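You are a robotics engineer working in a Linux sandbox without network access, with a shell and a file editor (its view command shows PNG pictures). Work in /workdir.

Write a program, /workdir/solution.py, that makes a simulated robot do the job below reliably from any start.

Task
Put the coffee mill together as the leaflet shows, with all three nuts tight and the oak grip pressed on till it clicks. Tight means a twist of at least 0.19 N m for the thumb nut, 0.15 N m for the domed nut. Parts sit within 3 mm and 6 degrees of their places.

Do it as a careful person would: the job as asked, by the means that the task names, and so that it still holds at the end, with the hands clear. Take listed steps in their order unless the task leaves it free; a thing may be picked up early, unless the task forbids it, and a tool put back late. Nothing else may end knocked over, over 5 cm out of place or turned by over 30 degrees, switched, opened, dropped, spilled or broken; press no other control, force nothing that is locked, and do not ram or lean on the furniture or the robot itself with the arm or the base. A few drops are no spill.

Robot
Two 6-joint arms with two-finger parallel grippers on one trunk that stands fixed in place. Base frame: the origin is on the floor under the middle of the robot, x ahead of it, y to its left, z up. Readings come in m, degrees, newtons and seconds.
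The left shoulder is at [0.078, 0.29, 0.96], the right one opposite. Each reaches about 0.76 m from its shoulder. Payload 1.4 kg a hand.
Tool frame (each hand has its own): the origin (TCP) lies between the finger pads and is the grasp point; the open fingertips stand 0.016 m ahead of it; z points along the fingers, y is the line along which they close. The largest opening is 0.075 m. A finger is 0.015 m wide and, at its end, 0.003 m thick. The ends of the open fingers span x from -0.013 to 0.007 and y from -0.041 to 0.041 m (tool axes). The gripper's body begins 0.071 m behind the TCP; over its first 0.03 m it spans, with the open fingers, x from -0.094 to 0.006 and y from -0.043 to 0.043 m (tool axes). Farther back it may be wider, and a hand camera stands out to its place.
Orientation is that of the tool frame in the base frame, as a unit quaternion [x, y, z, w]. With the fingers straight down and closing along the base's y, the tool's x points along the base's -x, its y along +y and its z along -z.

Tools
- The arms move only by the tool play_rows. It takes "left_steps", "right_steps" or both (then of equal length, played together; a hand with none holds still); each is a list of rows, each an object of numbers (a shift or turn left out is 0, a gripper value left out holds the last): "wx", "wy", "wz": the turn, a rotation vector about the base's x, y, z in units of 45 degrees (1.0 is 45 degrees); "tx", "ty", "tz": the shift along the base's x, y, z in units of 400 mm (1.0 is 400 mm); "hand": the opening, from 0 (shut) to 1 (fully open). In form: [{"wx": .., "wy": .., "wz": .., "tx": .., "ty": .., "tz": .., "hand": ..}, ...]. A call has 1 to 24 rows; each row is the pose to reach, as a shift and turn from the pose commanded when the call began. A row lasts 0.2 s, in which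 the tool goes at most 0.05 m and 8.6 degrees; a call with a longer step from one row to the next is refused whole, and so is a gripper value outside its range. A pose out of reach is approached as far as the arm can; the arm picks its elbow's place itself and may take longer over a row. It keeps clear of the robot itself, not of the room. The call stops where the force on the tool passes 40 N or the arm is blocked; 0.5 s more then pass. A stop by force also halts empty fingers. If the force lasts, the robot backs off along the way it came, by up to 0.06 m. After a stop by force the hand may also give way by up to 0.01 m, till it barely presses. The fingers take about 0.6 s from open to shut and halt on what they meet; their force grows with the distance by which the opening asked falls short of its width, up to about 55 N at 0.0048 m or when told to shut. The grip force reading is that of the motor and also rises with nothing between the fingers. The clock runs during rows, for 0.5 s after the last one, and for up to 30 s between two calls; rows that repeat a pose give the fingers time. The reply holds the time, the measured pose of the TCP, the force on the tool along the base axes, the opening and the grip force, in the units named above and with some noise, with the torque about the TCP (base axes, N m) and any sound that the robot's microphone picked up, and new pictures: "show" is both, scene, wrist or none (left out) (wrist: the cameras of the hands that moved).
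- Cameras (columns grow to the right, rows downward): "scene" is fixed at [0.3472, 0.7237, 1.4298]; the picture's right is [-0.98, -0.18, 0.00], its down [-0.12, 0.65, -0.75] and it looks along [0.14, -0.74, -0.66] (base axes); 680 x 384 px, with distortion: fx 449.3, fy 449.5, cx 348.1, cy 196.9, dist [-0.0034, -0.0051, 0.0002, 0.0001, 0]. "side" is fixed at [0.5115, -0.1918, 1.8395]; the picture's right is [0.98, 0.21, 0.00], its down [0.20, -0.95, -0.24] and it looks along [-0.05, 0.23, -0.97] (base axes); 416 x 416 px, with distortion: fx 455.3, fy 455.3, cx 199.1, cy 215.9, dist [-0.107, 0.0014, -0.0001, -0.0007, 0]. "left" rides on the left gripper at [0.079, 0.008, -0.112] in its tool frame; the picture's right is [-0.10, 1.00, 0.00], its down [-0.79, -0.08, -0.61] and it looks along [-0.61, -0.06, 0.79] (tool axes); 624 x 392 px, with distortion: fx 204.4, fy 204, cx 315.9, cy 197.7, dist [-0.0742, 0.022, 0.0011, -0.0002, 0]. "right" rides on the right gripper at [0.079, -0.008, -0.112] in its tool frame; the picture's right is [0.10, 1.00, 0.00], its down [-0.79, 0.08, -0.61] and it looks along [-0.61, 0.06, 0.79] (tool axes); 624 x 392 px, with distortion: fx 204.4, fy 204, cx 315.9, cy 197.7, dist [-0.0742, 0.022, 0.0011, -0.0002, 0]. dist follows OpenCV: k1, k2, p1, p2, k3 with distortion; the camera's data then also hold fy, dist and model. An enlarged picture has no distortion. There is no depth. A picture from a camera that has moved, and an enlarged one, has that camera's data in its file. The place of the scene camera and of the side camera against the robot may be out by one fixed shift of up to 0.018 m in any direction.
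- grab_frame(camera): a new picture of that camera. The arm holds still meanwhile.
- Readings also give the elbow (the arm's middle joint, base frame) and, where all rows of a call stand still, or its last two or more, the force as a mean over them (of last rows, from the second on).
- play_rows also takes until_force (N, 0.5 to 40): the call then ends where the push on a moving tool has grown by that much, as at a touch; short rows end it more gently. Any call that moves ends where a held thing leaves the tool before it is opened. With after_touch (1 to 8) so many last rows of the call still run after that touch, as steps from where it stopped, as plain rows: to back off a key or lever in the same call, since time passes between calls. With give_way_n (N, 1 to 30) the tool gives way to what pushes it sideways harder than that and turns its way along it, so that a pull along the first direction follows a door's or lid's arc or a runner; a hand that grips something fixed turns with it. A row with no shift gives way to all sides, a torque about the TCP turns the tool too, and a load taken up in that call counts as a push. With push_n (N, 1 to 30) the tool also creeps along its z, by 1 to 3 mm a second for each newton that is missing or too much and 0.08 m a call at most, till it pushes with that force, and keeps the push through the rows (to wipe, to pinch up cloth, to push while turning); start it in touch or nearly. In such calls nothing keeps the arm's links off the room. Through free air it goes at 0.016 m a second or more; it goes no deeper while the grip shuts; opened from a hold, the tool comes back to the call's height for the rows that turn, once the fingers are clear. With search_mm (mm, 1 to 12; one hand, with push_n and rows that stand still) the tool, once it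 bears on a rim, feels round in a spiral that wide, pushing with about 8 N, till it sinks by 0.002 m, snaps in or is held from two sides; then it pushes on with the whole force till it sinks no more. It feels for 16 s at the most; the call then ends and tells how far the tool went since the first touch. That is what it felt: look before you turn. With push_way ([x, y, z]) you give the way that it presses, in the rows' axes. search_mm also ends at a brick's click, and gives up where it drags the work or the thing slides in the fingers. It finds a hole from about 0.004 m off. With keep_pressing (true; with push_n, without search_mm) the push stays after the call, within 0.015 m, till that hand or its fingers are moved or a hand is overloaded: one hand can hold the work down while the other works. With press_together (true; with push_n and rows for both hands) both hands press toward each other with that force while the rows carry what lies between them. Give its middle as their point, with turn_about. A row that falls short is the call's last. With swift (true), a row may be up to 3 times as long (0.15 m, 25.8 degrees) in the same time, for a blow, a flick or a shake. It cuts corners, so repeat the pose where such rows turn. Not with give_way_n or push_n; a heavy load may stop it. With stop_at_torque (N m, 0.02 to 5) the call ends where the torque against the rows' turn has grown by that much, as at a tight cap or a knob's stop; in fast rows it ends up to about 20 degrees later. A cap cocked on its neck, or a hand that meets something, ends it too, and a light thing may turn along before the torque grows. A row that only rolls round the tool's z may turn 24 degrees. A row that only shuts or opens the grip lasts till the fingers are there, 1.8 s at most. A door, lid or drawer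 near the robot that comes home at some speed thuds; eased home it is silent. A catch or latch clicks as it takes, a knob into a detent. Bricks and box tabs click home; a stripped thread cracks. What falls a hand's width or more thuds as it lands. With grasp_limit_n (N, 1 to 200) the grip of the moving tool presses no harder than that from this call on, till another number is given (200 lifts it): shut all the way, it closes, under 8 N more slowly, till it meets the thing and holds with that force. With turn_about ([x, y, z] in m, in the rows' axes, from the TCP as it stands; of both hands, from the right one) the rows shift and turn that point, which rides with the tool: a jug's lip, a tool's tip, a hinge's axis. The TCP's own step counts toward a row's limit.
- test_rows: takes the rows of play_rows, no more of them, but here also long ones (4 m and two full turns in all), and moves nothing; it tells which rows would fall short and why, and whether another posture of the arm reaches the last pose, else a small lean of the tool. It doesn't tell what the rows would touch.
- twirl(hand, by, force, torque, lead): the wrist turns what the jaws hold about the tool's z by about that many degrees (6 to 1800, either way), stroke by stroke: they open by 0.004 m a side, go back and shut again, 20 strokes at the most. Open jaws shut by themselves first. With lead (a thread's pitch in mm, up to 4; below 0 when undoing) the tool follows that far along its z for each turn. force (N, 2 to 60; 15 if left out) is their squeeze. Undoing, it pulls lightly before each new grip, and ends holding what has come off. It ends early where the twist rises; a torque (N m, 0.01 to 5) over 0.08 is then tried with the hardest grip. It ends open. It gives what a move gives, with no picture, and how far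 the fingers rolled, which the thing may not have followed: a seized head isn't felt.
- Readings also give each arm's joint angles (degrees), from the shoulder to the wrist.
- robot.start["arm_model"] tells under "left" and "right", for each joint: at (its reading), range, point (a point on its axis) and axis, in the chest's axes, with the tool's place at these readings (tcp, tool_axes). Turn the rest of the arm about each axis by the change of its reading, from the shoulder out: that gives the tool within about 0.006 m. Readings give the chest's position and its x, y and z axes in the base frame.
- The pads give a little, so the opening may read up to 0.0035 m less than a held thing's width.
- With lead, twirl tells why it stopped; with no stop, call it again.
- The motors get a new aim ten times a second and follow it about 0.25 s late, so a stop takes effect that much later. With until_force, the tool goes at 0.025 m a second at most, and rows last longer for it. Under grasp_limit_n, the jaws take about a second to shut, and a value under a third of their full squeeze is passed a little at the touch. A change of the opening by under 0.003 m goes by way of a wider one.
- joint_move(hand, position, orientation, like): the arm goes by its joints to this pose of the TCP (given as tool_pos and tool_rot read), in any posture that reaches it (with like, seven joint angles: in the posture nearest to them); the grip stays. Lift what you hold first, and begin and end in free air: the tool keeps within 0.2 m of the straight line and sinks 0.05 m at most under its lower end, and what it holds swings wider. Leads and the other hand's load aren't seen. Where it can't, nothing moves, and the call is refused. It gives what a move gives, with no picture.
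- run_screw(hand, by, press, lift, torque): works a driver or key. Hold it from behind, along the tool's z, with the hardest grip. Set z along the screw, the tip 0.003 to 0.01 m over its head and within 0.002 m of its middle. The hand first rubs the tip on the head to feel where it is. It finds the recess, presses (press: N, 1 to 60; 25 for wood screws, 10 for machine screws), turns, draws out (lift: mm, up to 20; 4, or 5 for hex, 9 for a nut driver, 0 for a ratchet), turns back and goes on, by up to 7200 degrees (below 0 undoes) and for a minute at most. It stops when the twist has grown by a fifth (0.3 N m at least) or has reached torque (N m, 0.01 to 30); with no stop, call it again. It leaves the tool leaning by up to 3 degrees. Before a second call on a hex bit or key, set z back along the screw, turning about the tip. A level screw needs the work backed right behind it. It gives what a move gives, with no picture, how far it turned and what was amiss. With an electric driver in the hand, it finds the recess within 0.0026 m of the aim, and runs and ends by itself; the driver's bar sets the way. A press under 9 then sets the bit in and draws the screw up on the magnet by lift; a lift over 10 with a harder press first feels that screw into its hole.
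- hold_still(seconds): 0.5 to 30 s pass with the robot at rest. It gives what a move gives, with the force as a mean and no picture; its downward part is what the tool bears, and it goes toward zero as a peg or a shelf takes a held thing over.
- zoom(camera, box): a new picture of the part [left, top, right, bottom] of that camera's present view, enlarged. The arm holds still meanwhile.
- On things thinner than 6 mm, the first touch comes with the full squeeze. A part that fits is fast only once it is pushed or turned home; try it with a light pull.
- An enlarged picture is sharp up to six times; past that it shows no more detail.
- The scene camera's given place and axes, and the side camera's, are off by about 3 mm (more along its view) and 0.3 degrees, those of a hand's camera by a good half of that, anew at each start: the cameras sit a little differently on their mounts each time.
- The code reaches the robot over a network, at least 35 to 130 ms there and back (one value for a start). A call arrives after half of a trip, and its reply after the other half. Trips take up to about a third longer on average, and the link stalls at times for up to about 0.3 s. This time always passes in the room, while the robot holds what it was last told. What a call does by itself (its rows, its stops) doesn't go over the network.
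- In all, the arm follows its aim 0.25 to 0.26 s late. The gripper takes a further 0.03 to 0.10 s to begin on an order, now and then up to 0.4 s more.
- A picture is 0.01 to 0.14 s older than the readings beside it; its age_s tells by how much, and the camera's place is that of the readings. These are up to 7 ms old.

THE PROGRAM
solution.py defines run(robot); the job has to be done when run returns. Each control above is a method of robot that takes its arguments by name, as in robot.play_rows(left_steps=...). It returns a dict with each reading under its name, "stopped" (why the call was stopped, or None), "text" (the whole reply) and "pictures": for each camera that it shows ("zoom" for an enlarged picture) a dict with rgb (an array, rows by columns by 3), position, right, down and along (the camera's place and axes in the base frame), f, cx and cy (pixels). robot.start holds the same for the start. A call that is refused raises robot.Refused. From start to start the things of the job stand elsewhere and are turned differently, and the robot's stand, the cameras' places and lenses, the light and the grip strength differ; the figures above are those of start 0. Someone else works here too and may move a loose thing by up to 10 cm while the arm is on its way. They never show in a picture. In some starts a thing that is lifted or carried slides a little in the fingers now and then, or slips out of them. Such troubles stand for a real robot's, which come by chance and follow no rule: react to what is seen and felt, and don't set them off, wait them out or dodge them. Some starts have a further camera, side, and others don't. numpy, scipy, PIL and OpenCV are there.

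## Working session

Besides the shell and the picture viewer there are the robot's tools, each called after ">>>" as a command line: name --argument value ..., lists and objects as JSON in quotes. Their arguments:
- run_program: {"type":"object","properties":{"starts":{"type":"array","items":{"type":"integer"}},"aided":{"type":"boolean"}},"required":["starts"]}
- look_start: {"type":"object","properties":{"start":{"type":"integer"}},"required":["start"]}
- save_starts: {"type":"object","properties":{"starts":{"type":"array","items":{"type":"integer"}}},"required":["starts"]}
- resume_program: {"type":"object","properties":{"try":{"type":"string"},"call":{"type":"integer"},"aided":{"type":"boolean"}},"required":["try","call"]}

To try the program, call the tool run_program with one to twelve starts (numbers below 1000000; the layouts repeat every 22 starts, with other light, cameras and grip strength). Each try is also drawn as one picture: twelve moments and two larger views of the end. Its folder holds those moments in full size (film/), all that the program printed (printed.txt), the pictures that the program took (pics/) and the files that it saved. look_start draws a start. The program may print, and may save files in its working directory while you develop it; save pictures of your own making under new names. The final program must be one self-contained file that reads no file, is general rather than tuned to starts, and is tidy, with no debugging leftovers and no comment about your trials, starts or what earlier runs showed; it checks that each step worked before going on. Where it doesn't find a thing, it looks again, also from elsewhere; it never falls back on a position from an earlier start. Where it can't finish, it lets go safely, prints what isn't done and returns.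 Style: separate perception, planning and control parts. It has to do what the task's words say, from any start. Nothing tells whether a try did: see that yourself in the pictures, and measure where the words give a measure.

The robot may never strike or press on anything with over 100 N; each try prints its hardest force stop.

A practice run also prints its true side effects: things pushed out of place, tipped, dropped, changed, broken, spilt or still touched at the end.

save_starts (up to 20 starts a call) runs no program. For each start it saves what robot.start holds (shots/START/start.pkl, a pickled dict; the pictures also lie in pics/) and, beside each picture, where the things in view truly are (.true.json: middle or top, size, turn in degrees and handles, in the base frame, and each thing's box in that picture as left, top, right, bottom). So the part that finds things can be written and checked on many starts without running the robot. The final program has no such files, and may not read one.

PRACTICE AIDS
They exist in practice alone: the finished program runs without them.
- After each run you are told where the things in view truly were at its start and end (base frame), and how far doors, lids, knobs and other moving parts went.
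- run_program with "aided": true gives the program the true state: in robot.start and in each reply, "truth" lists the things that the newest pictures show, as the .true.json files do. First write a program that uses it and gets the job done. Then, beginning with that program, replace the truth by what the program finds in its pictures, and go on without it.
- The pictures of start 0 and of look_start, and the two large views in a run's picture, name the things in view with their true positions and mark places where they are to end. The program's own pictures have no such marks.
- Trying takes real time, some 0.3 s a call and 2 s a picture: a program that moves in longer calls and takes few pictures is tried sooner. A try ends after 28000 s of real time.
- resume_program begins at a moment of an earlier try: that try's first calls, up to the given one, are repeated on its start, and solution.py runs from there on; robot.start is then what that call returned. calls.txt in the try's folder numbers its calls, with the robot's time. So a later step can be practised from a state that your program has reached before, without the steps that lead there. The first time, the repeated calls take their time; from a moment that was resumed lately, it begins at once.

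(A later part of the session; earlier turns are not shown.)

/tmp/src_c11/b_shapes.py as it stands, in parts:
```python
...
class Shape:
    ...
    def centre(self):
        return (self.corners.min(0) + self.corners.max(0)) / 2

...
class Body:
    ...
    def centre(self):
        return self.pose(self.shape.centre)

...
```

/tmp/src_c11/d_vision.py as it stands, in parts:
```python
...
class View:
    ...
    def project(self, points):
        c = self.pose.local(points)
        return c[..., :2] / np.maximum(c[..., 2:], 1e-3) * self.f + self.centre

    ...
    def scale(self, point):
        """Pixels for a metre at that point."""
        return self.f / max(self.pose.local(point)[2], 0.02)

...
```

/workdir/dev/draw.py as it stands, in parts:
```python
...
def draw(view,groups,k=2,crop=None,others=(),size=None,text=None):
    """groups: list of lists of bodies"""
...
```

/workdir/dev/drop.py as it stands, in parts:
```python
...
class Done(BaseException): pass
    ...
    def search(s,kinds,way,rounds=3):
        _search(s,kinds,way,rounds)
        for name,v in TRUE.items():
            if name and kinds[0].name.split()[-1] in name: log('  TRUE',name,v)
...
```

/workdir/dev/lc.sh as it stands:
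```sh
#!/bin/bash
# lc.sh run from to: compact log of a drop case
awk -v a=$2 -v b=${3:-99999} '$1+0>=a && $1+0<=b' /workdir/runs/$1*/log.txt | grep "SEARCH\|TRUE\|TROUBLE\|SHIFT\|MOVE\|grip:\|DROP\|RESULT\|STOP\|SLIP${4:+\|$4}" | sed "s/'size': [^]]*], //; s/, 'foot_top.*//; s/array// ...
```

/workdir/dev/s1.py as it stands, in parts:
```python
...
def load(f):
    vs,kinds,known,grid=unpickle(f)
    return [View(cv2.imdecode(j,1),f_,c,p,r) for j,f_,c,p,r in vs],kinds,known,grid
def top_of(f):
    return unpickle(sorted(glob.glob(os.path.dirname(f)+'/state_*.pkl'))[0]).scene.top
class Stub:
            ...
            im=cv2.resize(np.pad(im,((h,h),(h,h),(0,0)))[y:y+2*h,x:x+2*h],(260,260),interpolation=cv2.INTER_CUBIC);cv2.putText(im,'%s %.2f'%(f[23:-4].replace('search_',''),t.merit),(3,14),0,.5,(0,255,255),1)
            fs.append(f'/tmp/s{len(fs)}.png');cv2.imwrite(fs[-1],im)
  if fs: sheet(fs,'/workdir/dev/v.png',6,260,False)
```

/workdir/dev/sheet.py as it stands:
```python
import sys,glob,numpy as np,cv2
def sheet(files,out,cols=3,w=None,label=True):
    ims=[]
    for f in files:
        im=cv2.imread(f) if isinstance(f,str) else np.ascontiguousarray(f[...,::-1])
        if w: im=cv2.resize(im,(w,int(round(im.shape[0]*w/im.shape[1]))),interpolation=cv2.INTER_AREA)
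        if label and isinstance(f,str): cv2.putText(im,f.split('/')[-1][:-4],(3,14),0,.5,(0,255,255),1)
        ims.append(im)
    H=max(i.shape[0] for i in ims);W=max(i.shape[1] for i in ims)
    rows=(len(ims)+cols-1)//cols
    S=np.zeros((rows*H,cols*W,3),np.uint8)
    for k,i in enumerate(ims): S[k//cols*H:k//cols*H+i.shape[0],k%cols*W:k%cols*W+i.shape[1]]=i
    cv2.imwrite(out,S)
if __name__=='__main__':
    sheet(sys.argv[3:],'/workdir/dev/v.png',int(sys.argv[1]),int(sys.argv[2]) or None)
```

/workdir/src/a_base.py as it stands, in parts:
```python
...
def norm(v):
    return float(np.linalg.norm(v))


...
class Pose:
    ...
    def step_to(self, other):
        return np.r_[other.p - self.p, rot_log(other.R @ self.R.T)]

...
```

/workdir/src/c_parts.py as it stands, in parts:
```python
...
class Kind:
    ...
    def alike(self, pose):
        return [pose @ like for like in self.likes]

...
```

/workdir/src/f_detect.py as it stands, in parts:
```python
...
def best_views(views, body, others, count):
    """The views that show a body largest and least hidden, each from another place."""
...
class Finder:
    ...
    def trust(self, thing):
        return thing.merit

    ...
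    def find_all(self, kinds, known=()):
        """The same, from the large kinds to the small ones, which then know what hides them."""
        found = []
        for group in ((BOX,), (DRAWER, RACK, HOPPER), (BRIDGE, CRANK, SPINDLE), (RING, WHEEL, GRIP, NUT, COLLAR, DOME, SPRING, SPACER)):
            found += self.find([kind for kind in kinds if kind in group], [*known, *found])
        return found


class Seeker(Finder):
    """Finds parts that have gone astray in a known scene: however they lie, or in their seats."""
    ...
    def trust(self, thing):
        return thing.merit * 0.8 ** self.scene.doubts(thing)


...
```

```bash
cd /workdir; cat > dev/s5.py <<'EOF'
"""s5.py k run/search.pkl ...: top k candidates, drawn in two views"""
from s1 import *
builtins.log=lambda *a:None
fs=[];K=int(sys.argv[1])
for f in sys.argv[2:]:
    views,kinds,known,grid=load('/workdir/runs/038_start%s/search_%s.pkl'%tuple(f.split('/')));F=Seeker(views,grid,Stub(top_of('/workdir/runs/038_start%s/x'%f.split('/')[0])));F.find_all(kinds,known)
    C=[]
    for t in sorted(F.all,key=lambda t:-F.trust(t)):
        if all(min(norm(o.pose.step_to(l)*[1,1,1,.02,.02,.02]) for l in t.kind.alike(t.pose))>.003 for o in C): C.append(t)
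    print(f,[(t.centre.round(3).tolist(),round(F.trust(t),2),round(t.pose.tilt/DEG)) for t in C[:5]])
    for t in C[:K]:
        V=best_views(views,t,known,2)
        for v in (V*2)[:2]:
            h=int(max(t.shape.radius*1.4,.035)*v.scale(t.centre))
            im=draw(v,[[t]],1,others=known,text='')[...,::-1];x,y=v.project(t.centre).astype(int)
            im=cv2.resize(np.pad(im,((h,h),(h,h),(0,0)))[y:y+2*h,x:x+2*h],(240,240),interpolation=cv2.INTER_CUBIC);cv2.putText(im,'%s %.2f t%d'%(f,t.merit,t.pose.tilt/DEG),(3,14),0,.5,(0,255,255),1)
            fs.append(f'/tmp/s{len(fs)}.png');cv2.imwrite(fs[-1],im)
if fs: sheet(fs,'/workdir/dev/v.png',6,240,False)
EOF
dev/py s5.py 3 46/120 49/488 65/714 65/424 | sed 's/np.float64//g'; sed -n '/^def spread/,$p' src/d_vision.py
```

```text
46/120 [([0.353, 0.016, 0.747], (0.75), 99), ([0.654, -0.162, 0.771], (0.73), 136), ([0.353, 0.015, 0.746], (0.69), 90), ([0.353, 0.012, 0.763], (0.53), 4), ([0.349, 0.023, 0.762], (0.5), 0)]
49/488 [([0.292, 0.09, 0.752], (0.73), 7), ([0.291, 0.088, 0.742], (0.71), 166), ([0.292, 0.089, 0.751], (0.7), 2), ([0.294, 0.093, 0.748], (0.69), 90), ([0.29, 0.09, 0.752], (0.69), 95)]
65/714 [([0.371, -0.215, 0.745], (0.74), 3), ([0.371, -0.215, 0.747], (0.74), 4), ([0.372, -0.214, 0.749], (0.68), 92), ([0.374, -0.214, 0.748], (0.67), 97), ([0.231, -0.225, 0.76], (0.44), 138)]
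65/424 []
def spread(shift, turn, R=np.eye(3), lever=(0, 0, 0)):
    """Covariance of a pose from its errors along (mm) and about (degrees) axes R, from which it lies at the lever."""
    cov = np.zeros((6, 6))
    cov[:3, :3] = R @ np.diag((np.ones(3) * shift * MM) ** 2) @ R.T
    cov[3:, 3:] = R @ np.diag((np.ones(3) * turn * DEG) ** 2) @ R.T
    return carry(lever) @ cov @ carry(lever).T


class Fit:
    """The pose of a group of bodies, drawn from a first guess towards the edges in pictures.

    The quality is the share of the expected edges that were met."""

    def __init__(self, bodies, cov, others=()):
        self.guess = self.pose = bodies[0].pose
        self.members = [(body.shape, self.pose.inv() @ body.pose) for body in bodies]
        self.prior, self.cov, self.others = cov, cov, others
        self.quality = self.shown = 0.0

    @property
    def bodies(self):
        return [Body(shape, self.pose @ pose) for shape, pose in self.members]

    def slide(self, view):
        """Shift the outline over the picture to where it matches best."""
        outline = Outline(self.bodies, view, self.others)
        if outline.weight.sum() < 3:
            return self
        flow = view.flow(outline.points.mean(0)[None])[0]
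        cov = flow @ self.prior[:3, :3] @ flow.T
        reach = int(3 * np.sqrt(np.linalg.eigvalsh(cov)[-1])) + 2
        low = np.floor(outline.pixels.min(0)).astype(int)
        size = np.ceil(outline.pixels.max(0)).astype(int) - low + 1
        field = cv2.copyMakeBorder(view.field, reach, reach + 2, reach, reach + 2, cv2.BORDER_CONSTANT)
        field = field[low[1]:low[1] + size[1] + 1 + 2 * reach, low[0]:low[0] + size[0] + 1 + 2 * reach]
        score = cv2.matchTemplate(field, splat(outline.pixels - low, outline.template(), size), cv2.TM_CCORR)
        shifts = np.dstack(np.meshgrid(*[np.arange(-reach, reach + 1)] * 2))
        score = score - 0.008 * np.einsum("yxi,ij,yxj->yx", shifts, np.linalg.inv(cov + np.eye(2)), shifts)
        best = shifts[np.unravel_index(score.argmax(), score.shape)]
        self.pose = self.pose.moved(self.prior[:3, :3] @ flow.T @ np.linalg.solve(cov, best))
        return self

    def refine(self, views, reach=4, rounds=2):
        stiffness = np.linalg.inv(self.prior)
        for slack in np.geomspace(reach / 2, 0.9, rounds):
            outlines = [(Outline(self.bodies, view, self.others), view) for view in views]
            outlines = [(o, view) for o, view in outlines if o.weight.sum() > 2]
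            if not outlines:
                self.quality = self.shown = 0.0
                return self
            J = np.concatenate([o.jacobian(self.pose.p) for o, _ in outlines])
            weight = np.concatenate([o.weight for o, _ in outlines])
            place, strength = (np.concatenate(x) for x in zip(*[o.peaks(view, reach) for o, view in outlines]))
            trust = weight / weight.sum() * min(weight.sum(), 40) / 0.3 ** 2
            gone, step, rows = self.guess.step_to(self.pose), np.zeros(6), np.arange(len(J))
            for width in np.geomspace(slack, max(slack / 2, 0.7), 5):
                pull = strength / (1 + ((place - (J @ step)[:, None]) / width) ** 2) ** 2
                chosen = pull.argmax(1)
                w = trust * pull[rows, chosen]
                H = J.T * w @ J + stiffness
                step = np.linalg.solve(H, J.T @ (w * place[rows, chosen]) - stiffness @ gone)
            met = (strength * np.exp(-0.5 * (place - (J @ step)[:, None]) ** 2)).max(1)
            self.pose, self.cov = self.pose.nudged(step), np.linalg.inv(H)
            self.quality, self.shown = float(met @ weight / weight.sum()), float(weight.sum())
        return self

    @property
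    def merit(self):
        gone = self.guess.step_to(self.pose)
        return self.quality - 0.004 * gone @ np.linalg.solve(self.prior, gone)

    def starts(self, scale):
        """Turns away from the guess that the prior allows and that would lead to other edges."""
        radius = self.bodies[0].shape.radius
        sizes, axes = np.linalg.eigh(self.prior[3:, 3:])
        steps = [np.zeros(6)]
        for size, axis in zip(np.sqrt(sizes), axes.T):
            count = min(int(size * radius * scale / 1.5), 4)
            steps += [self.prior[:, 3:] @ axis / size * 2 * k / max(count, 1.3) for k in range(-count, count + 1) if k]
        return steps

    def locate(self, view):
        """Search a coarse copy of the picture, then refine in ever finer ones. Returns the best fit."""
        first = self.bodies[0]
        k = int(np.clip(first.shape.radius * view.scale(first.centre) / 35, 1, 4))
        levels = [view.shrunk(level) for level in sorted({k, max(k // 2, 1), 1}, reverse=True)]
        fits = []
        for step in self.starts(levels[0].scale(first.centre)):
            fit = copy(self)
            fit.pose = self.pose.nudged(step)
            fit.slide(levels[0])
            for level in levels:
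                fit.refine([level])
            fits.append(fit)
        return max(fits, key=lambda fit: fit.merit)
```

View /workdir/dev/v.png

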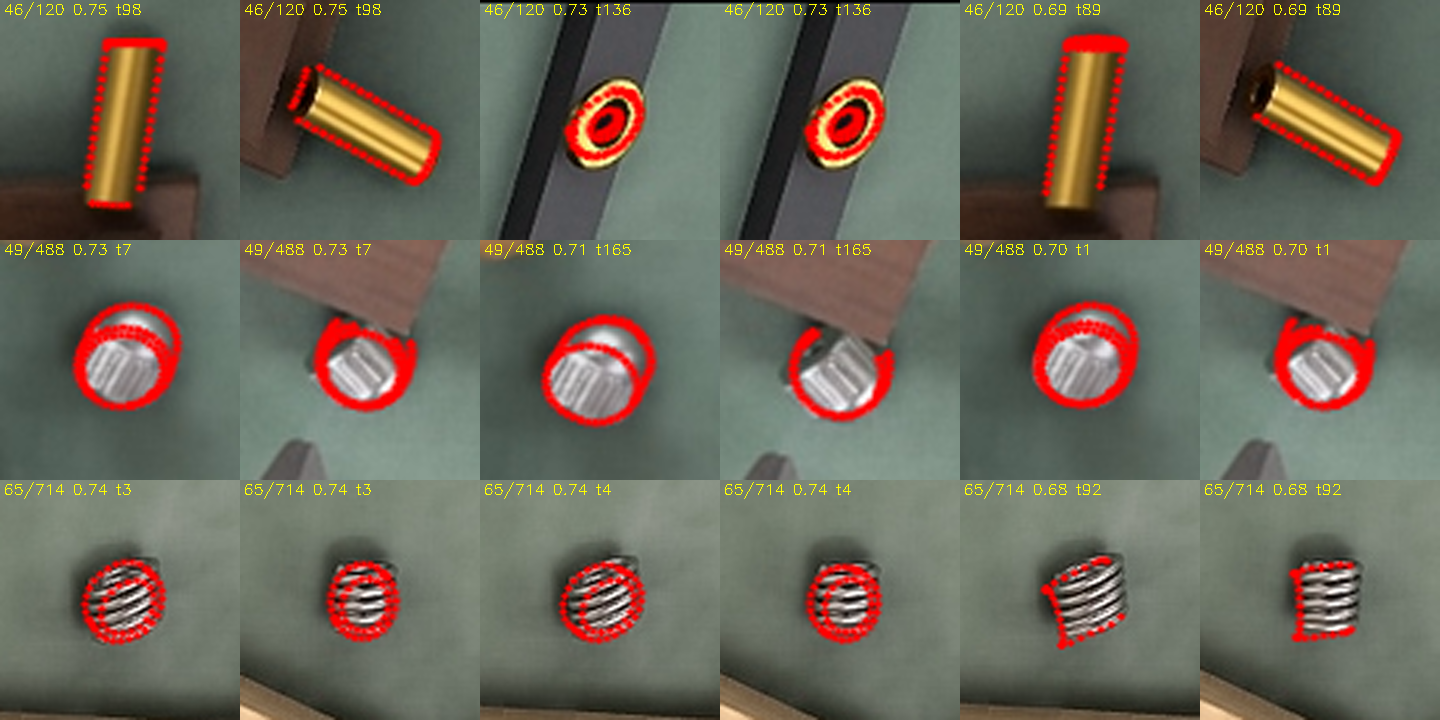

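```bash
cd /workdir; dev/lc.sh 038_start49 310 397 'see spindle' | head -36; echo; dev/lc.sh 038_start47 358 553 | head -44; echo;  dev/lc.sh 038_start49 630 850 | head -40
```

```text
311 grip: t512 open 11.2 
313 see spindle q0.80 n144 d [1.5 0.9 -0.2 0. 0.8 -0.7]
314 DROP spindle at [0.48 0.18 0.85] k 8 14
316 TROUBLE the spindle lost 
333 SEARCH 4 [spindle, [0.54, 0.12, 0.75], 0.74, 94]
333 TRUE 333, [0.54, 0.12, 0.75], yaw: 61.0, tilt: 95
333 SHIFT spindle 11.67 left [0.48 0.15 0.76] [0.24 0.15 0.76] lean 0.26 tilt 94.50
336 see spindle q0.81 n133 d [10.4 -5.2 5. 2.7 -2.6 0.4]
336 TROUBLE the spindle has moved 
336 SHIFT spindle 12.45 left [0.49 0.15 0.76] [0.24 0.15 0.76] lean 20.00 tilt 94.50
338 see spindle q0.30 n143 d [1.1 0.6 0.1 0.5 -2.7 -4.6]
339 see spindle q0.32 n105 d [4.2 -6.5 -1.4 0.1 -0.1 14.3]
339 TROUBLE the spindle lost 
340 STOP: t557 open 74.9 
357 SEARCH 4 [spindle, [0.54, 0.12, 0.75], 0.75, 94]
357 TRUE 357, [0.541, 0.122, 0.75], yaw: 62.0, tilt: 94
357 SHIFT spindle 11.70 left [0.48 0.15 0.76] [0.24 0.15 0.76] lean 0.26 tilt 94.50
360 see spindle q0.33 n126 d [1.2 -4.5 1. 1. 4.7 4.]
361 see spindle q0.82 n117 d [14.2 -5.6 3. -6.2 1.2 0.5]
361 TROUBLE the spindle has moved 
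361 SHIFT spindle 13.04 left [0.49 0.15 0.76] [0.27 0.16 0.76] lean 20.00 tilt 94.50
363 see spindle q0.33 n140 d [0.9 -4.4 -0.5 -0.1 0.1 -3.3]
364 see spindle q0.33 n129 d [-9.7 3.1 -0.8 0.1 1.7 -5.4]
364 TROUBLE the spindle lost 
381 SEARCH 4 [spindle, [0.54, 0.12, 0.75], 0.72, 94]
381 TRUE 381, [0.541, 0.122, 0.75], yaw: 62.0, tilt: 94
381 SHIFT spindle 11.63 left [0.48 0.15 0.76] [0.24 0.15 0.76] lean 0.26 tilt 94.50
384 see spindle q0.73 n143 d [15.8 -7.1 2. -2.5 0.5 0.1]
384 TROUBLE the spindle has moved 
384 SHIFT spindle 13.49 left [0.49 0.15 0.76] [0.27 0.16 0.76] lean 20.00 tilt 94.50
386 see spindle q0.30 n144 d [-0.7 -2.7 -2.9 -0. -2.9 -2.8]
387 see spindle q0.37 n110 d [9.8 8.5 -0.1 1.8 2.3 -17.1]
389 see spindle q0.52 n141 d [-0.7 -0.1 -0.1 1.5 2.8 -0.1]
393 grip: t633 open 10.5 
395 see spindle q0.40 n118 d [0.9 2.4 -5.1 0.2 -2.6 -0.4]
396 see spindle q0.68 n139 d [-1.7 2.2 -52.5 -12.8 -19.7 0.]

360 DROP spindle at [0.58 0.21 0.81] k 4 14
362 TROUBLE the spindle lost 
379 SEARCH 4 [spindle, [0.71, 0.24, 0.75], 0.55, 98]
379 TRUE 379, [0.714, 0.232, 0.75], yaw: -142.0, tilt: 95
379 SHIFT spindle 4.14 left rake [0.66 0.29 0.76] [0.61 0.29 0.76] lean 38.00 tilt 97.61
392 SHIFT spindle 13.08 left [0.63 0.27 0.76] [0.4 0.45 0.76] lean 40.00 tilt 94.50
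395 TROUBLE the spindle lost 
411 SEARCH 4 [spindle, [0.81, 0.32, 0.81], 0.71, 2]
411 TRUE 411, [0.714, 0.233, 0.75], yaw: -142.0, tilt: 94
411 SHIFT spindle 6.98 left rake [0.81 0.32 0.75] [0.75 0.27 0.75] lean 70.00 tilt 0.00
415 TROUBLE the spindle lost 
432 SEARCH 4 [spindle, [0.81, 0.33, 0.81], 0.58, 1]
432 TRUE 432, [0.714, 0.233, 0.75], yaw: -142.0, tilt: 94
432 SHIFT spindle 7.53 left rake [0.81 0.33 0.75] [0.77 0.26 0.75] lean 70.00 tilt 0.00
436 TROUBLE the spindle lost 
452 SEARCH 4 [spindle, [0.81, 0.32, 0.81], 0.58, 3]
452 TRUE 452, [0.714, 0.233, 0.75], yaw: -142.0, tilt: 94
452 SHIFT spindle 8.56 left rake [0.81 0.32 0.75] [0.77 0.26 0.75] lean 70.00 tilt 0.00
467 TROUBLE the spindle lost 
483 SEARCH 4 [spindle, [0.71, 0.23, 0.75], 0.53, 95]
483 TRUE 483, [0.714, 0.233, 0.75], yaw: -142.0, tilt: 94
483 SHIFT spindle 3.43 left rake [0.67 0.29 0.76] [0.6 0.33 0.76] lean 38.00 tilt 94.50
496 TROUBLE the spindle lost 
512 SEARCH 4 [spindle, [0.69, 0.26, 0.75], 0.55, 94]
512 TRUE 512, [0.69, 0.252, 0.75], yaw: -144.0, tilt: 94
512 SHIFT spindle 15.33 left [0.64 0.31 0.76] [0.27 0.61 0.76] lean 50.00 tilt 94.50
520 grip: t847 open 10.9 
529 SHIFT spindle 10.64 left [0.27 0.61 0.76] [0.15 0.48 0.76] lean 10.00 tilt 94.50
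536 grip: t872 open 10.9 
545 MOVE spindle 2.30 left [0.14 0.48 0.76] lean 64.58
551 grip: t891 open 11.2 
553 RESULT spindle ok 193

630 grip: t977 open 14.3 
633 DROP drawer at [0.54 0.14 0.85] k 11 25
635 TROUBLE the drawer lost 
652 SEARCH 4 [drawer, [0.49, 0.09, 0.76], 0.44, 166]
674 SEARCH 9 [drawer, [0.51, 0.09, 0.77], 0.58, 3]
674 TRUE 674, [0.502, 0.096, 0.773], yaw: 93.0, tilt: 12
674 MOVE drawer 1.92 left [0.55 0.09 0.74] lean 19.97
678 TROUBLE the drawer lost 
694 SEARCH 4 [drawer, [0.51, 0.09, 0.76], 0.51, 176]
715 SEARCH 9 [drawer, [0.51, 0.09, 0.77], 0.54, 3]
777 SEARCH 24 [drawer, [0.5 , 0.09, 0.77], 0.47, 11]
777 TRUE 777, [0.502, 0.096, 0.773], yaw: 93.0, tilt: 12
777 MOVE drawer 1.30 left [0.54 0.1 0.75] lean 19.97
786 grip: t1180 open 14.3 
788 RESULT drawer ok 155
789 STOP: t1187 open 14.3 stopped in row 18 left hand: the arm was blocked; the commanded pose is now the measured one 
790 TROUBLE the left arm was stopped: stopped in row 18 left hand: the arm was blocked; the commanded pose is now the measure
797 MOVE drawer 1.76 left [0.52 0.04 0.74] lean 9.97
805 grip: t1207 open 0.0 
807 TROUBLE the drawer lost 
824 SEARCH 4 [drawer, [0.56, 0.02, 0.76], 0.74, 0]
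824 TRUE 824, [0.561, 0.023, 0.763], yaw: -120.0, tilt: 0
824 MOVE drawer 1.92 left [0.52 0.04 0.74] lean 10.03
828 TROUBLE the drawer lost 
845 SEARCH 4 [drawer, [0.56, 0.02, 0.76], 0.75, 0]
845 TRUE 845, [0.561, 0.022, 0.763], yaw: -120.0, tilt: 0
845 MOVE drawer 2.29 left [0.53 0.04 0.74] lean 10.03
847 STOP: t1284 open 26.9 stopped in row 17 left hand: the force on the tool passed its limit at 40 N the readings are from a
847 TROUBLE the left arm was stopped: stopped in row 17 left hand: the force on the tool passed its limit at 40 N the reading
847 MOVE drawer 2.29 left [0.53 0.04 0.74] lean 10.03
850 TROUBLE the drawer has moved 
850 RESULT drawer FAIL the drawer has moved 217
850 MOVE collar 1.51 left [0.74 0.23 0.74] lean 50.05
```

```bash
cd /workdir; cat dev/tm.py | head -20; python dev/tm.py 3 520 038_start49:336,338,339,360,361,384
```

```text
"""sheet of trace pictures from several runs: tm.py cols width 036_start31:428,421 ..."""
import sys,glob;sys.path.insert(0,'/workdir/dev')
from sheet import sheet
fs=[]
for a in sys.argv[3:]:
    r,sel=a.split(':');d=glob.glob(f'/workdir/runs/{r}')[0]
    for n in sel.split(','):
        last=n.endswith('l');g=sorted(glob.glob(f'{d}/t/{int(n.rstrip("l")):04d}_*.jpg'),key=__import__('os').path.getmtime);fs+=g[-1:] if last else g
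sheet(fs,'/workdir/dev/v.png',int(sys.argv[1]),int(sys.argv[2]),False)
```

View /workdir/dev/v.png

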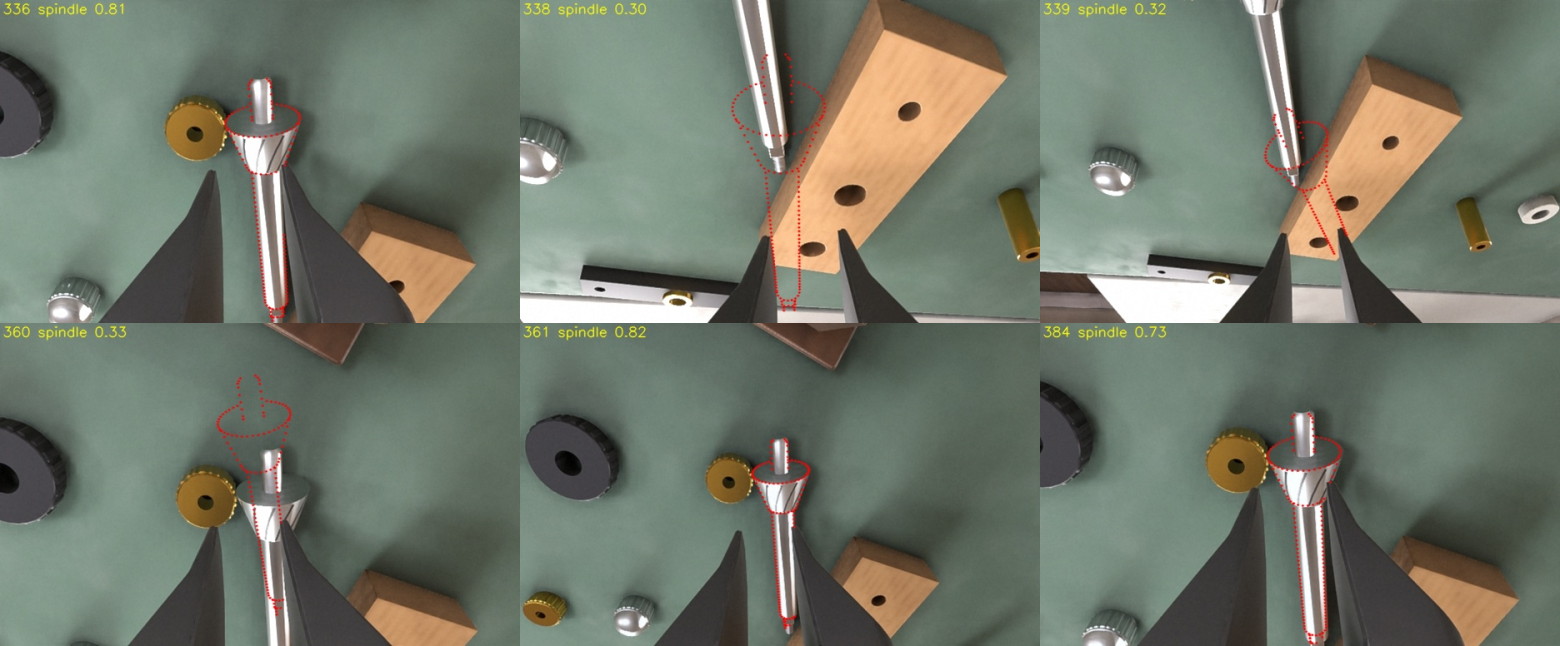

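```bash
cd /workdir; wc -l src/*.py; cat src/j_job.py
```

```text
   194 src/a_base.py
   189 src/b_shapes.py
   256 src/c_parts.py
   227 src/d_vision.py
   217 src/e_calib.py
   485 src/f_detect.py
   583 src/g_plan.py
   163 src/h_arm.py
   602 src/i_skills.py
   258 src/j_job.py
  3174 total
from i_skills import *


# ======================================================================================
# Control: looking over the table
# ======================================================================================

class Surveyor:
    """Takes the hand cameras over the table to calibrate them and to find the parts."""

    STATIONS = np.array([(-10, 4, 88, 80, 0, 0), (-15, 30, 62, 82, -8, 60), (5, 38, 52, 82, 10, 95), (15, 28, 56, 76, 0, 0),
                         (28, 34, 60, 84, 0, -90), (45, 22, 72, 54, 5, 10), (50, 32, 62, 84, -5, 0), (62, 28, 62, 82, 12, -65),
                         (52, 4, 88, 82, -10, -30), (25, 0, 97, 70, 15, 40)])
    ELSEWHERE = np.array([-8, 4, -9, -5, 0, 15])
    HALVES = ([32, 50, 312, 226], [312, 50, 592, 226])

    def __init__(self, arms):
        self.arms, self.shots = arms, []

    def pictures(self, arm):
        return [arm.look()] + [arm.zoom(half) for half in self.HALVES]

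    def survey(self):
        """A first scene. Each further call adds pictures from elsewhere."""
        stations = self.STATIONS + self.ELSEWHERE * bool(self.shots)
        for arm in self.arms:
            arm.play([arm.station(PARK)], Arm.WIDEST)
        for arm in self.arms:
            for station in stations:
                arm.play([arm.station(station)])
                self.shots.append((arm.calibration, arm.q, self.pictures(arm)))
            arm.play([arm.station(PARK)])
        keep_survey(self.shots)
        adjustment = Adjustment(self.shots)
        views = [view for _, _, group in self.shots for view in group]
        things = Finder(views, BENCH, 5, np.ones(FLOOR.shape)).find_all([BOX, DRAWER, HOPPER, BRIDGE, CRANK, WHEEL, COLLAR, NUT, NUT])
        for thing in things:
            thing.pose = thing.kind.settled(thing.pose)
        adjustment.level(things)
        things = Finder(views, BENCH, 1.5, table_top(adjustment.views, things)).find_all(KIT)
        compare(things)
        if not any(thing.kind is BOX for thing in things):
            raise Trouble("the box is not to be seen")
        self.shots = []
        return Scene(things, table_top(adjustment.views, things), strange_heights(adjustment.places[adjustment.sure], things))

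    def outlooks(self, worker, way):
        """Arms and joints at which the hand is clear above the mill, those with the best view of a way first."""
        points = np.array([[*place[:2], TABLE + 0.01] + 0.02 * k * heading(2.4 * k)
                           for k in range(6) for place in np.linspace(way[0], way[-1], 4)])
        options = []
        for arm, station in product(self.arms, [*self.STATIONS, *self.STATIONS + self.ELSEWHERE]):
            q = lifted(arm, arm.station(station), TABLE + 0.26, hand_skin(75))[-1]
            view = View(arm.lens["rgb"], arm.lens["f"], (arm.lens["cx"], arm.lens["cy"]), arm.calibration.camera(q),
                        gripper(arm.calibration.tool(q), Arm.WIDEST))
            sharp = view.inside(view.project(points), 50).mean()
            options.append(((1 + sharp) * view.sees(points, worker.scene.things).mean() / norm(view.pose.p - points.mean(0)), arm, q))
        return [(arm, q) for _, arm, q in sorted(options, key=lambda option: -option[0])]

    def search(self, worker, kinds, known, way, rounds=3):
        """Look for parts along a way, then from ever more outlooks over ever more of the table."""
        scene, outlooks, views, found = worker.scene, self.outlooks(worker, way), [], []
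        low, high = np.min(way, axis=0)[:2], np.max(way, axis=0)[:2]
        for first, last, reach in ((0, 4, 0.15), (4, 9, 0.3), (9, 24, 1))[:rounds]:
            for arm, q in sorted(outlooks[first:last], key=lambda outlook: (outlook[0].side, outlook[1][0])):
                worker.park(worker.idle(arm))
                worker.travel(arm, q, Arm.WIDEST, least=0.24)
                views += self.pictures(arm)
            grid = Grid(np.clip(low - reach, BENCH.low, BENCH.high - 0.2), np.clip(high + reach, BENCH.low + 0.2, BENCH.high), BENCH.cell)
            seeker = Seeker(views, grid, scene)
            found = max(seeker.find_all(kinds, known), found, key=lambda things: sum(map(seeker.trust, things)))
            log('SEARCH', [kind.name for kind in kinds], np.array(way)[:, :2].ravel(), last, [(t.kind.name, t.centre, round(float(t.merit), 2), round(t.pose.tilt / DEG)) for t in found])
            keep_views(views, kinds, known, grid)
            if sum(seeker.trust(thing) > (0.47 if thing.shape.radius > 0.04 else 0.58) for thing in found) == len(kinds):
                break
        return found


# ======================================================================================
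# The job
# ======================================================================================

class Job:
    """The steps of the leaflet. Each can be begun anew after a trouble, from what is then known."""

    ATTEMPTS = 16

    def __init__(self, robot):
        self.arms = [Arm(robot, side) for side in SIDES]
        self.surveyor = Surveyor(self.arms)
        self.scene = self.worker = self.planner = None
        self.steps = [("find the parts", self.survey), ("make room for the work", self.make_room),
                      *((f"fit the {seat.kind.name}", partial(self.assemble, seat)) for seat in SEATS),
                      ("take the hands clear", self.withdraw)]

    def survey(self):
        self.scene = self.surveyor.survey()
        self.worker = Worker(self.arms, self.scene)
        self.planner = self.worker.planner

    def search(self, kinds, way, rounds=3):
        self.scene.adopt(self.surveyor.search(self.worker, kinds, self.scene.things, way, rounds))

    def shift(self, thing, reserved=0, depth=2):
        """Bring a part to a handier place, or else something that hinders that. Returns whether anything was moved."""
        planner, relief = self.planner, self.planner.relief(thing)
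        fixed = [other for other in planner.fixed() if other is not thing]
        bare = Relief(self.scene, fixed)

        def perform(move):
            if move.arm:
                self.worker.shift(move)
            return bool(move.arm)

        def make_way(move):
            cells = planner.trace(move) if move.arm and depth else np.zeros_like(planner.reserved)
            return any(self.shift(other, cells | reserved, depth - 1) for other in planner.in_the_way(cells) if other not in (thing, *fixed))

        return (perform(planner.shifting(thing, relief, reserved)) or make_way(cheapest(planner.takings(thing, bare)))
                or perform(planner.raking(thing, relief)) or make_way(planner.raking(thing, bare)))

    def clear(self, cells):
        for _ in range(20):
            things = [thing for thing in self.planner.in_the_way(cells) if thing not in self.planner.fixed()
                      and (thing.kind is not DRAWER or thing in self.planner.in_the_way(cells & Planner.TAKEN))]
            if not things:
                return
            if not any(self.shift(thing, cells) for thing in things):
                break
        raise Trouble("the box's way cannot be cleared")

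    def gather(self):
        """Fetch, as far as that can be done now, the parts that will be out of reach when their turn comes."""
        for thing in self.scene.loose():
            for _ in range(6 * (thing not in self.planner.fixed())):
                if cheapest(self.planner.takings(thing, self.planner.later(thing, False))).cost < 3.5 or not self.shift(thing):
                    break

    def make_room(self):
        """Slide the box to where both arms can work on it."""
        planner, box = self.planner, self.scene.box
        plan = planner.work_place()
        if plan.cost == NEVER:
            raise Trouble("there is no place where the arms can work on the box")
        log('work place', plan.cost, plan.arm and plan.arm.side, plan.end.p, plan.end.yaw / DEG, 'from', box.pose.p, box.pose.yaw / DEG)
        planner.site, planner.reserved = plan.end, planner.swept(plan.end)
        self.clear(planner.reserved | (planner.trace(plan) if plan.arm else 0))
        self.gather()
        behind = [box.pose.p + [0.08, 0, 0]]
        if plan.arm:
            self.worker.drag(planner.dragging(plan.end, self.scene.loose()))
            if planner.workable(box.pose) == NEVER:
                raise Trouble("the box has not come to its place")
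        planner.site, planner.reserved = None, planner.swept(box.pose)
        doubtful = self.scene.missing() + [thing.kind for thing in self.scene.loose() if thing.shape.radius < 0.04 and thing.merit < 0.7]
        if doubtful:
            self.search(doubtful, behind, 1)

    def fit(self, seat):
        """Bring a part into its seat."""
        scene, worker = self.scene, self.worker
        for _ in range(12):
            if seat in scene.seated:
                return
            if not scene.loose(seat.kind):
                self.search([seat.kind], [scene.box.pose.p])
            if not scene.loose(seat.kind):
                raise Trouble(f"the {seat.kind.name} is nowhere to be seen")
            for thing, pose in product(scene.loose(seat.kind), scene.vacancies(seat.kind)):
                if min(norm(pose.step_to(like) * [1, 1, 0.4, 0.02, 0.02, 0.02]) for like in thing.kind.alike(thing.pose)) < 3 * MM:
                    scene.seated[seat] = thing
                    return
            move, seats = self.planner.next_move(seat)
            if not move.arm:
                if not any(self.shift(thing) for thing in scene.loose(seat.kind)):
                    break
            elif not seats:
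                worker.shift(move)
            else:
                log('MOVE', seat.kind.name, move.cost, move.arm.side, move.start.p, 'lean', np.arccos(-(move.end @ move.grasp.tool).R[2, 2]) / DEG)
                worker.take(move)
                worker.slide_drawer(move) if seat.kind is DRAWER else worker.insert(move, seat)
        raise Trouble(f"the {seat.kind.name} is out of reach")

    def assemble(self, seat):
        scene, worker = self.scene, self.worker
        if seat.kind in (DRAWER, SPACER) and seat not in scene.seated:
            self.gather()
        if seat.kind is DRAWER and seat not in scene.seated:
            self.clear(self.planner.reserved & Planner.LANE)
        if seat.kind is GRIP and seat not in scene.seated:
            worker.set_crank(4 * DEG)
        self.fit(seat)
        arm = min(self.arms, key=lambda arm: norm(arm.tool.p - scene.seated[seat].centre))
        if seat.kind is DRAWER:
            worker.push_drawer(scene.seated[seat])
            self.planner.reserved[:] = 0
        elif seat.kind is COLLAR:
            worker.watch_square(arm)
        elif seat.kind is GRIP:
            worker.set_crank(0.9 * DEG)
        elif seat.twist:
            checkpoint(self)
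            worker.screw(scene.seated[seat], seat)

    def withdraw(self):
        for arm in sorted(self.arms, key=lambda arm: -arm.tool.p[2]):
            self.worker.park(arm)

    def recover(self, trouble):
        """Empty the hands, and find again what was lost."""
        scene, worker = self.scene, self.worker
        lost = trouble.thing if isinstance(trouble, Lost) else None
        if lost and lost is not scene.box:
            scene.forget(lost)
        for arm in self.arms:
            worker.free_hand(arm)
        if lost is scene.box:
            for box in self.surveyor.search(worker, [BOX], scene.loose(RACK), trouble.way, 2):
                scene.move_mill(BOX.settled(box.pose))
        elif lost:
            self.search([lost.kind], trouble.way)

    def persist(self, step):
        """Try a step till it works. Returns the last trouble if it never does."""
        trouble = None
        for _ in range(self.ATTEMPTS):
            try:
                if trouble and self.scene:
                    self.recover(trouble)
                return step()
            except FAULTS as error:
                trouble = error
                log('TROUBLE', error, '' if isinstance(error, Trouble) else __import__('traceback').format_exc())
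                checkpoint(self)
        return trouble

    def give_up(self):
        """Leave nothing in the hands, and the hands clear as far as they can get."""
        for arm in self.arms if self.worker else ():
            for action in (self.worker.free_hand, self.worker.lower, self.worker.park):
                with suppress(*FAULTS):
                    action(arm)

    def run(self):
        while self.steps:
            trouble = self.persist(self.steps[0][1])
            if trouble:
                self.give_up()
                print(f"Stopped, as {trouble}. Not done: {', '.join(name for name, _ in self.steps)}.")
                return
            del self.steps[0]
            checkpoint(self)
        print("The mill is put together.")


def run(robot):
    Job(robot).run()
```

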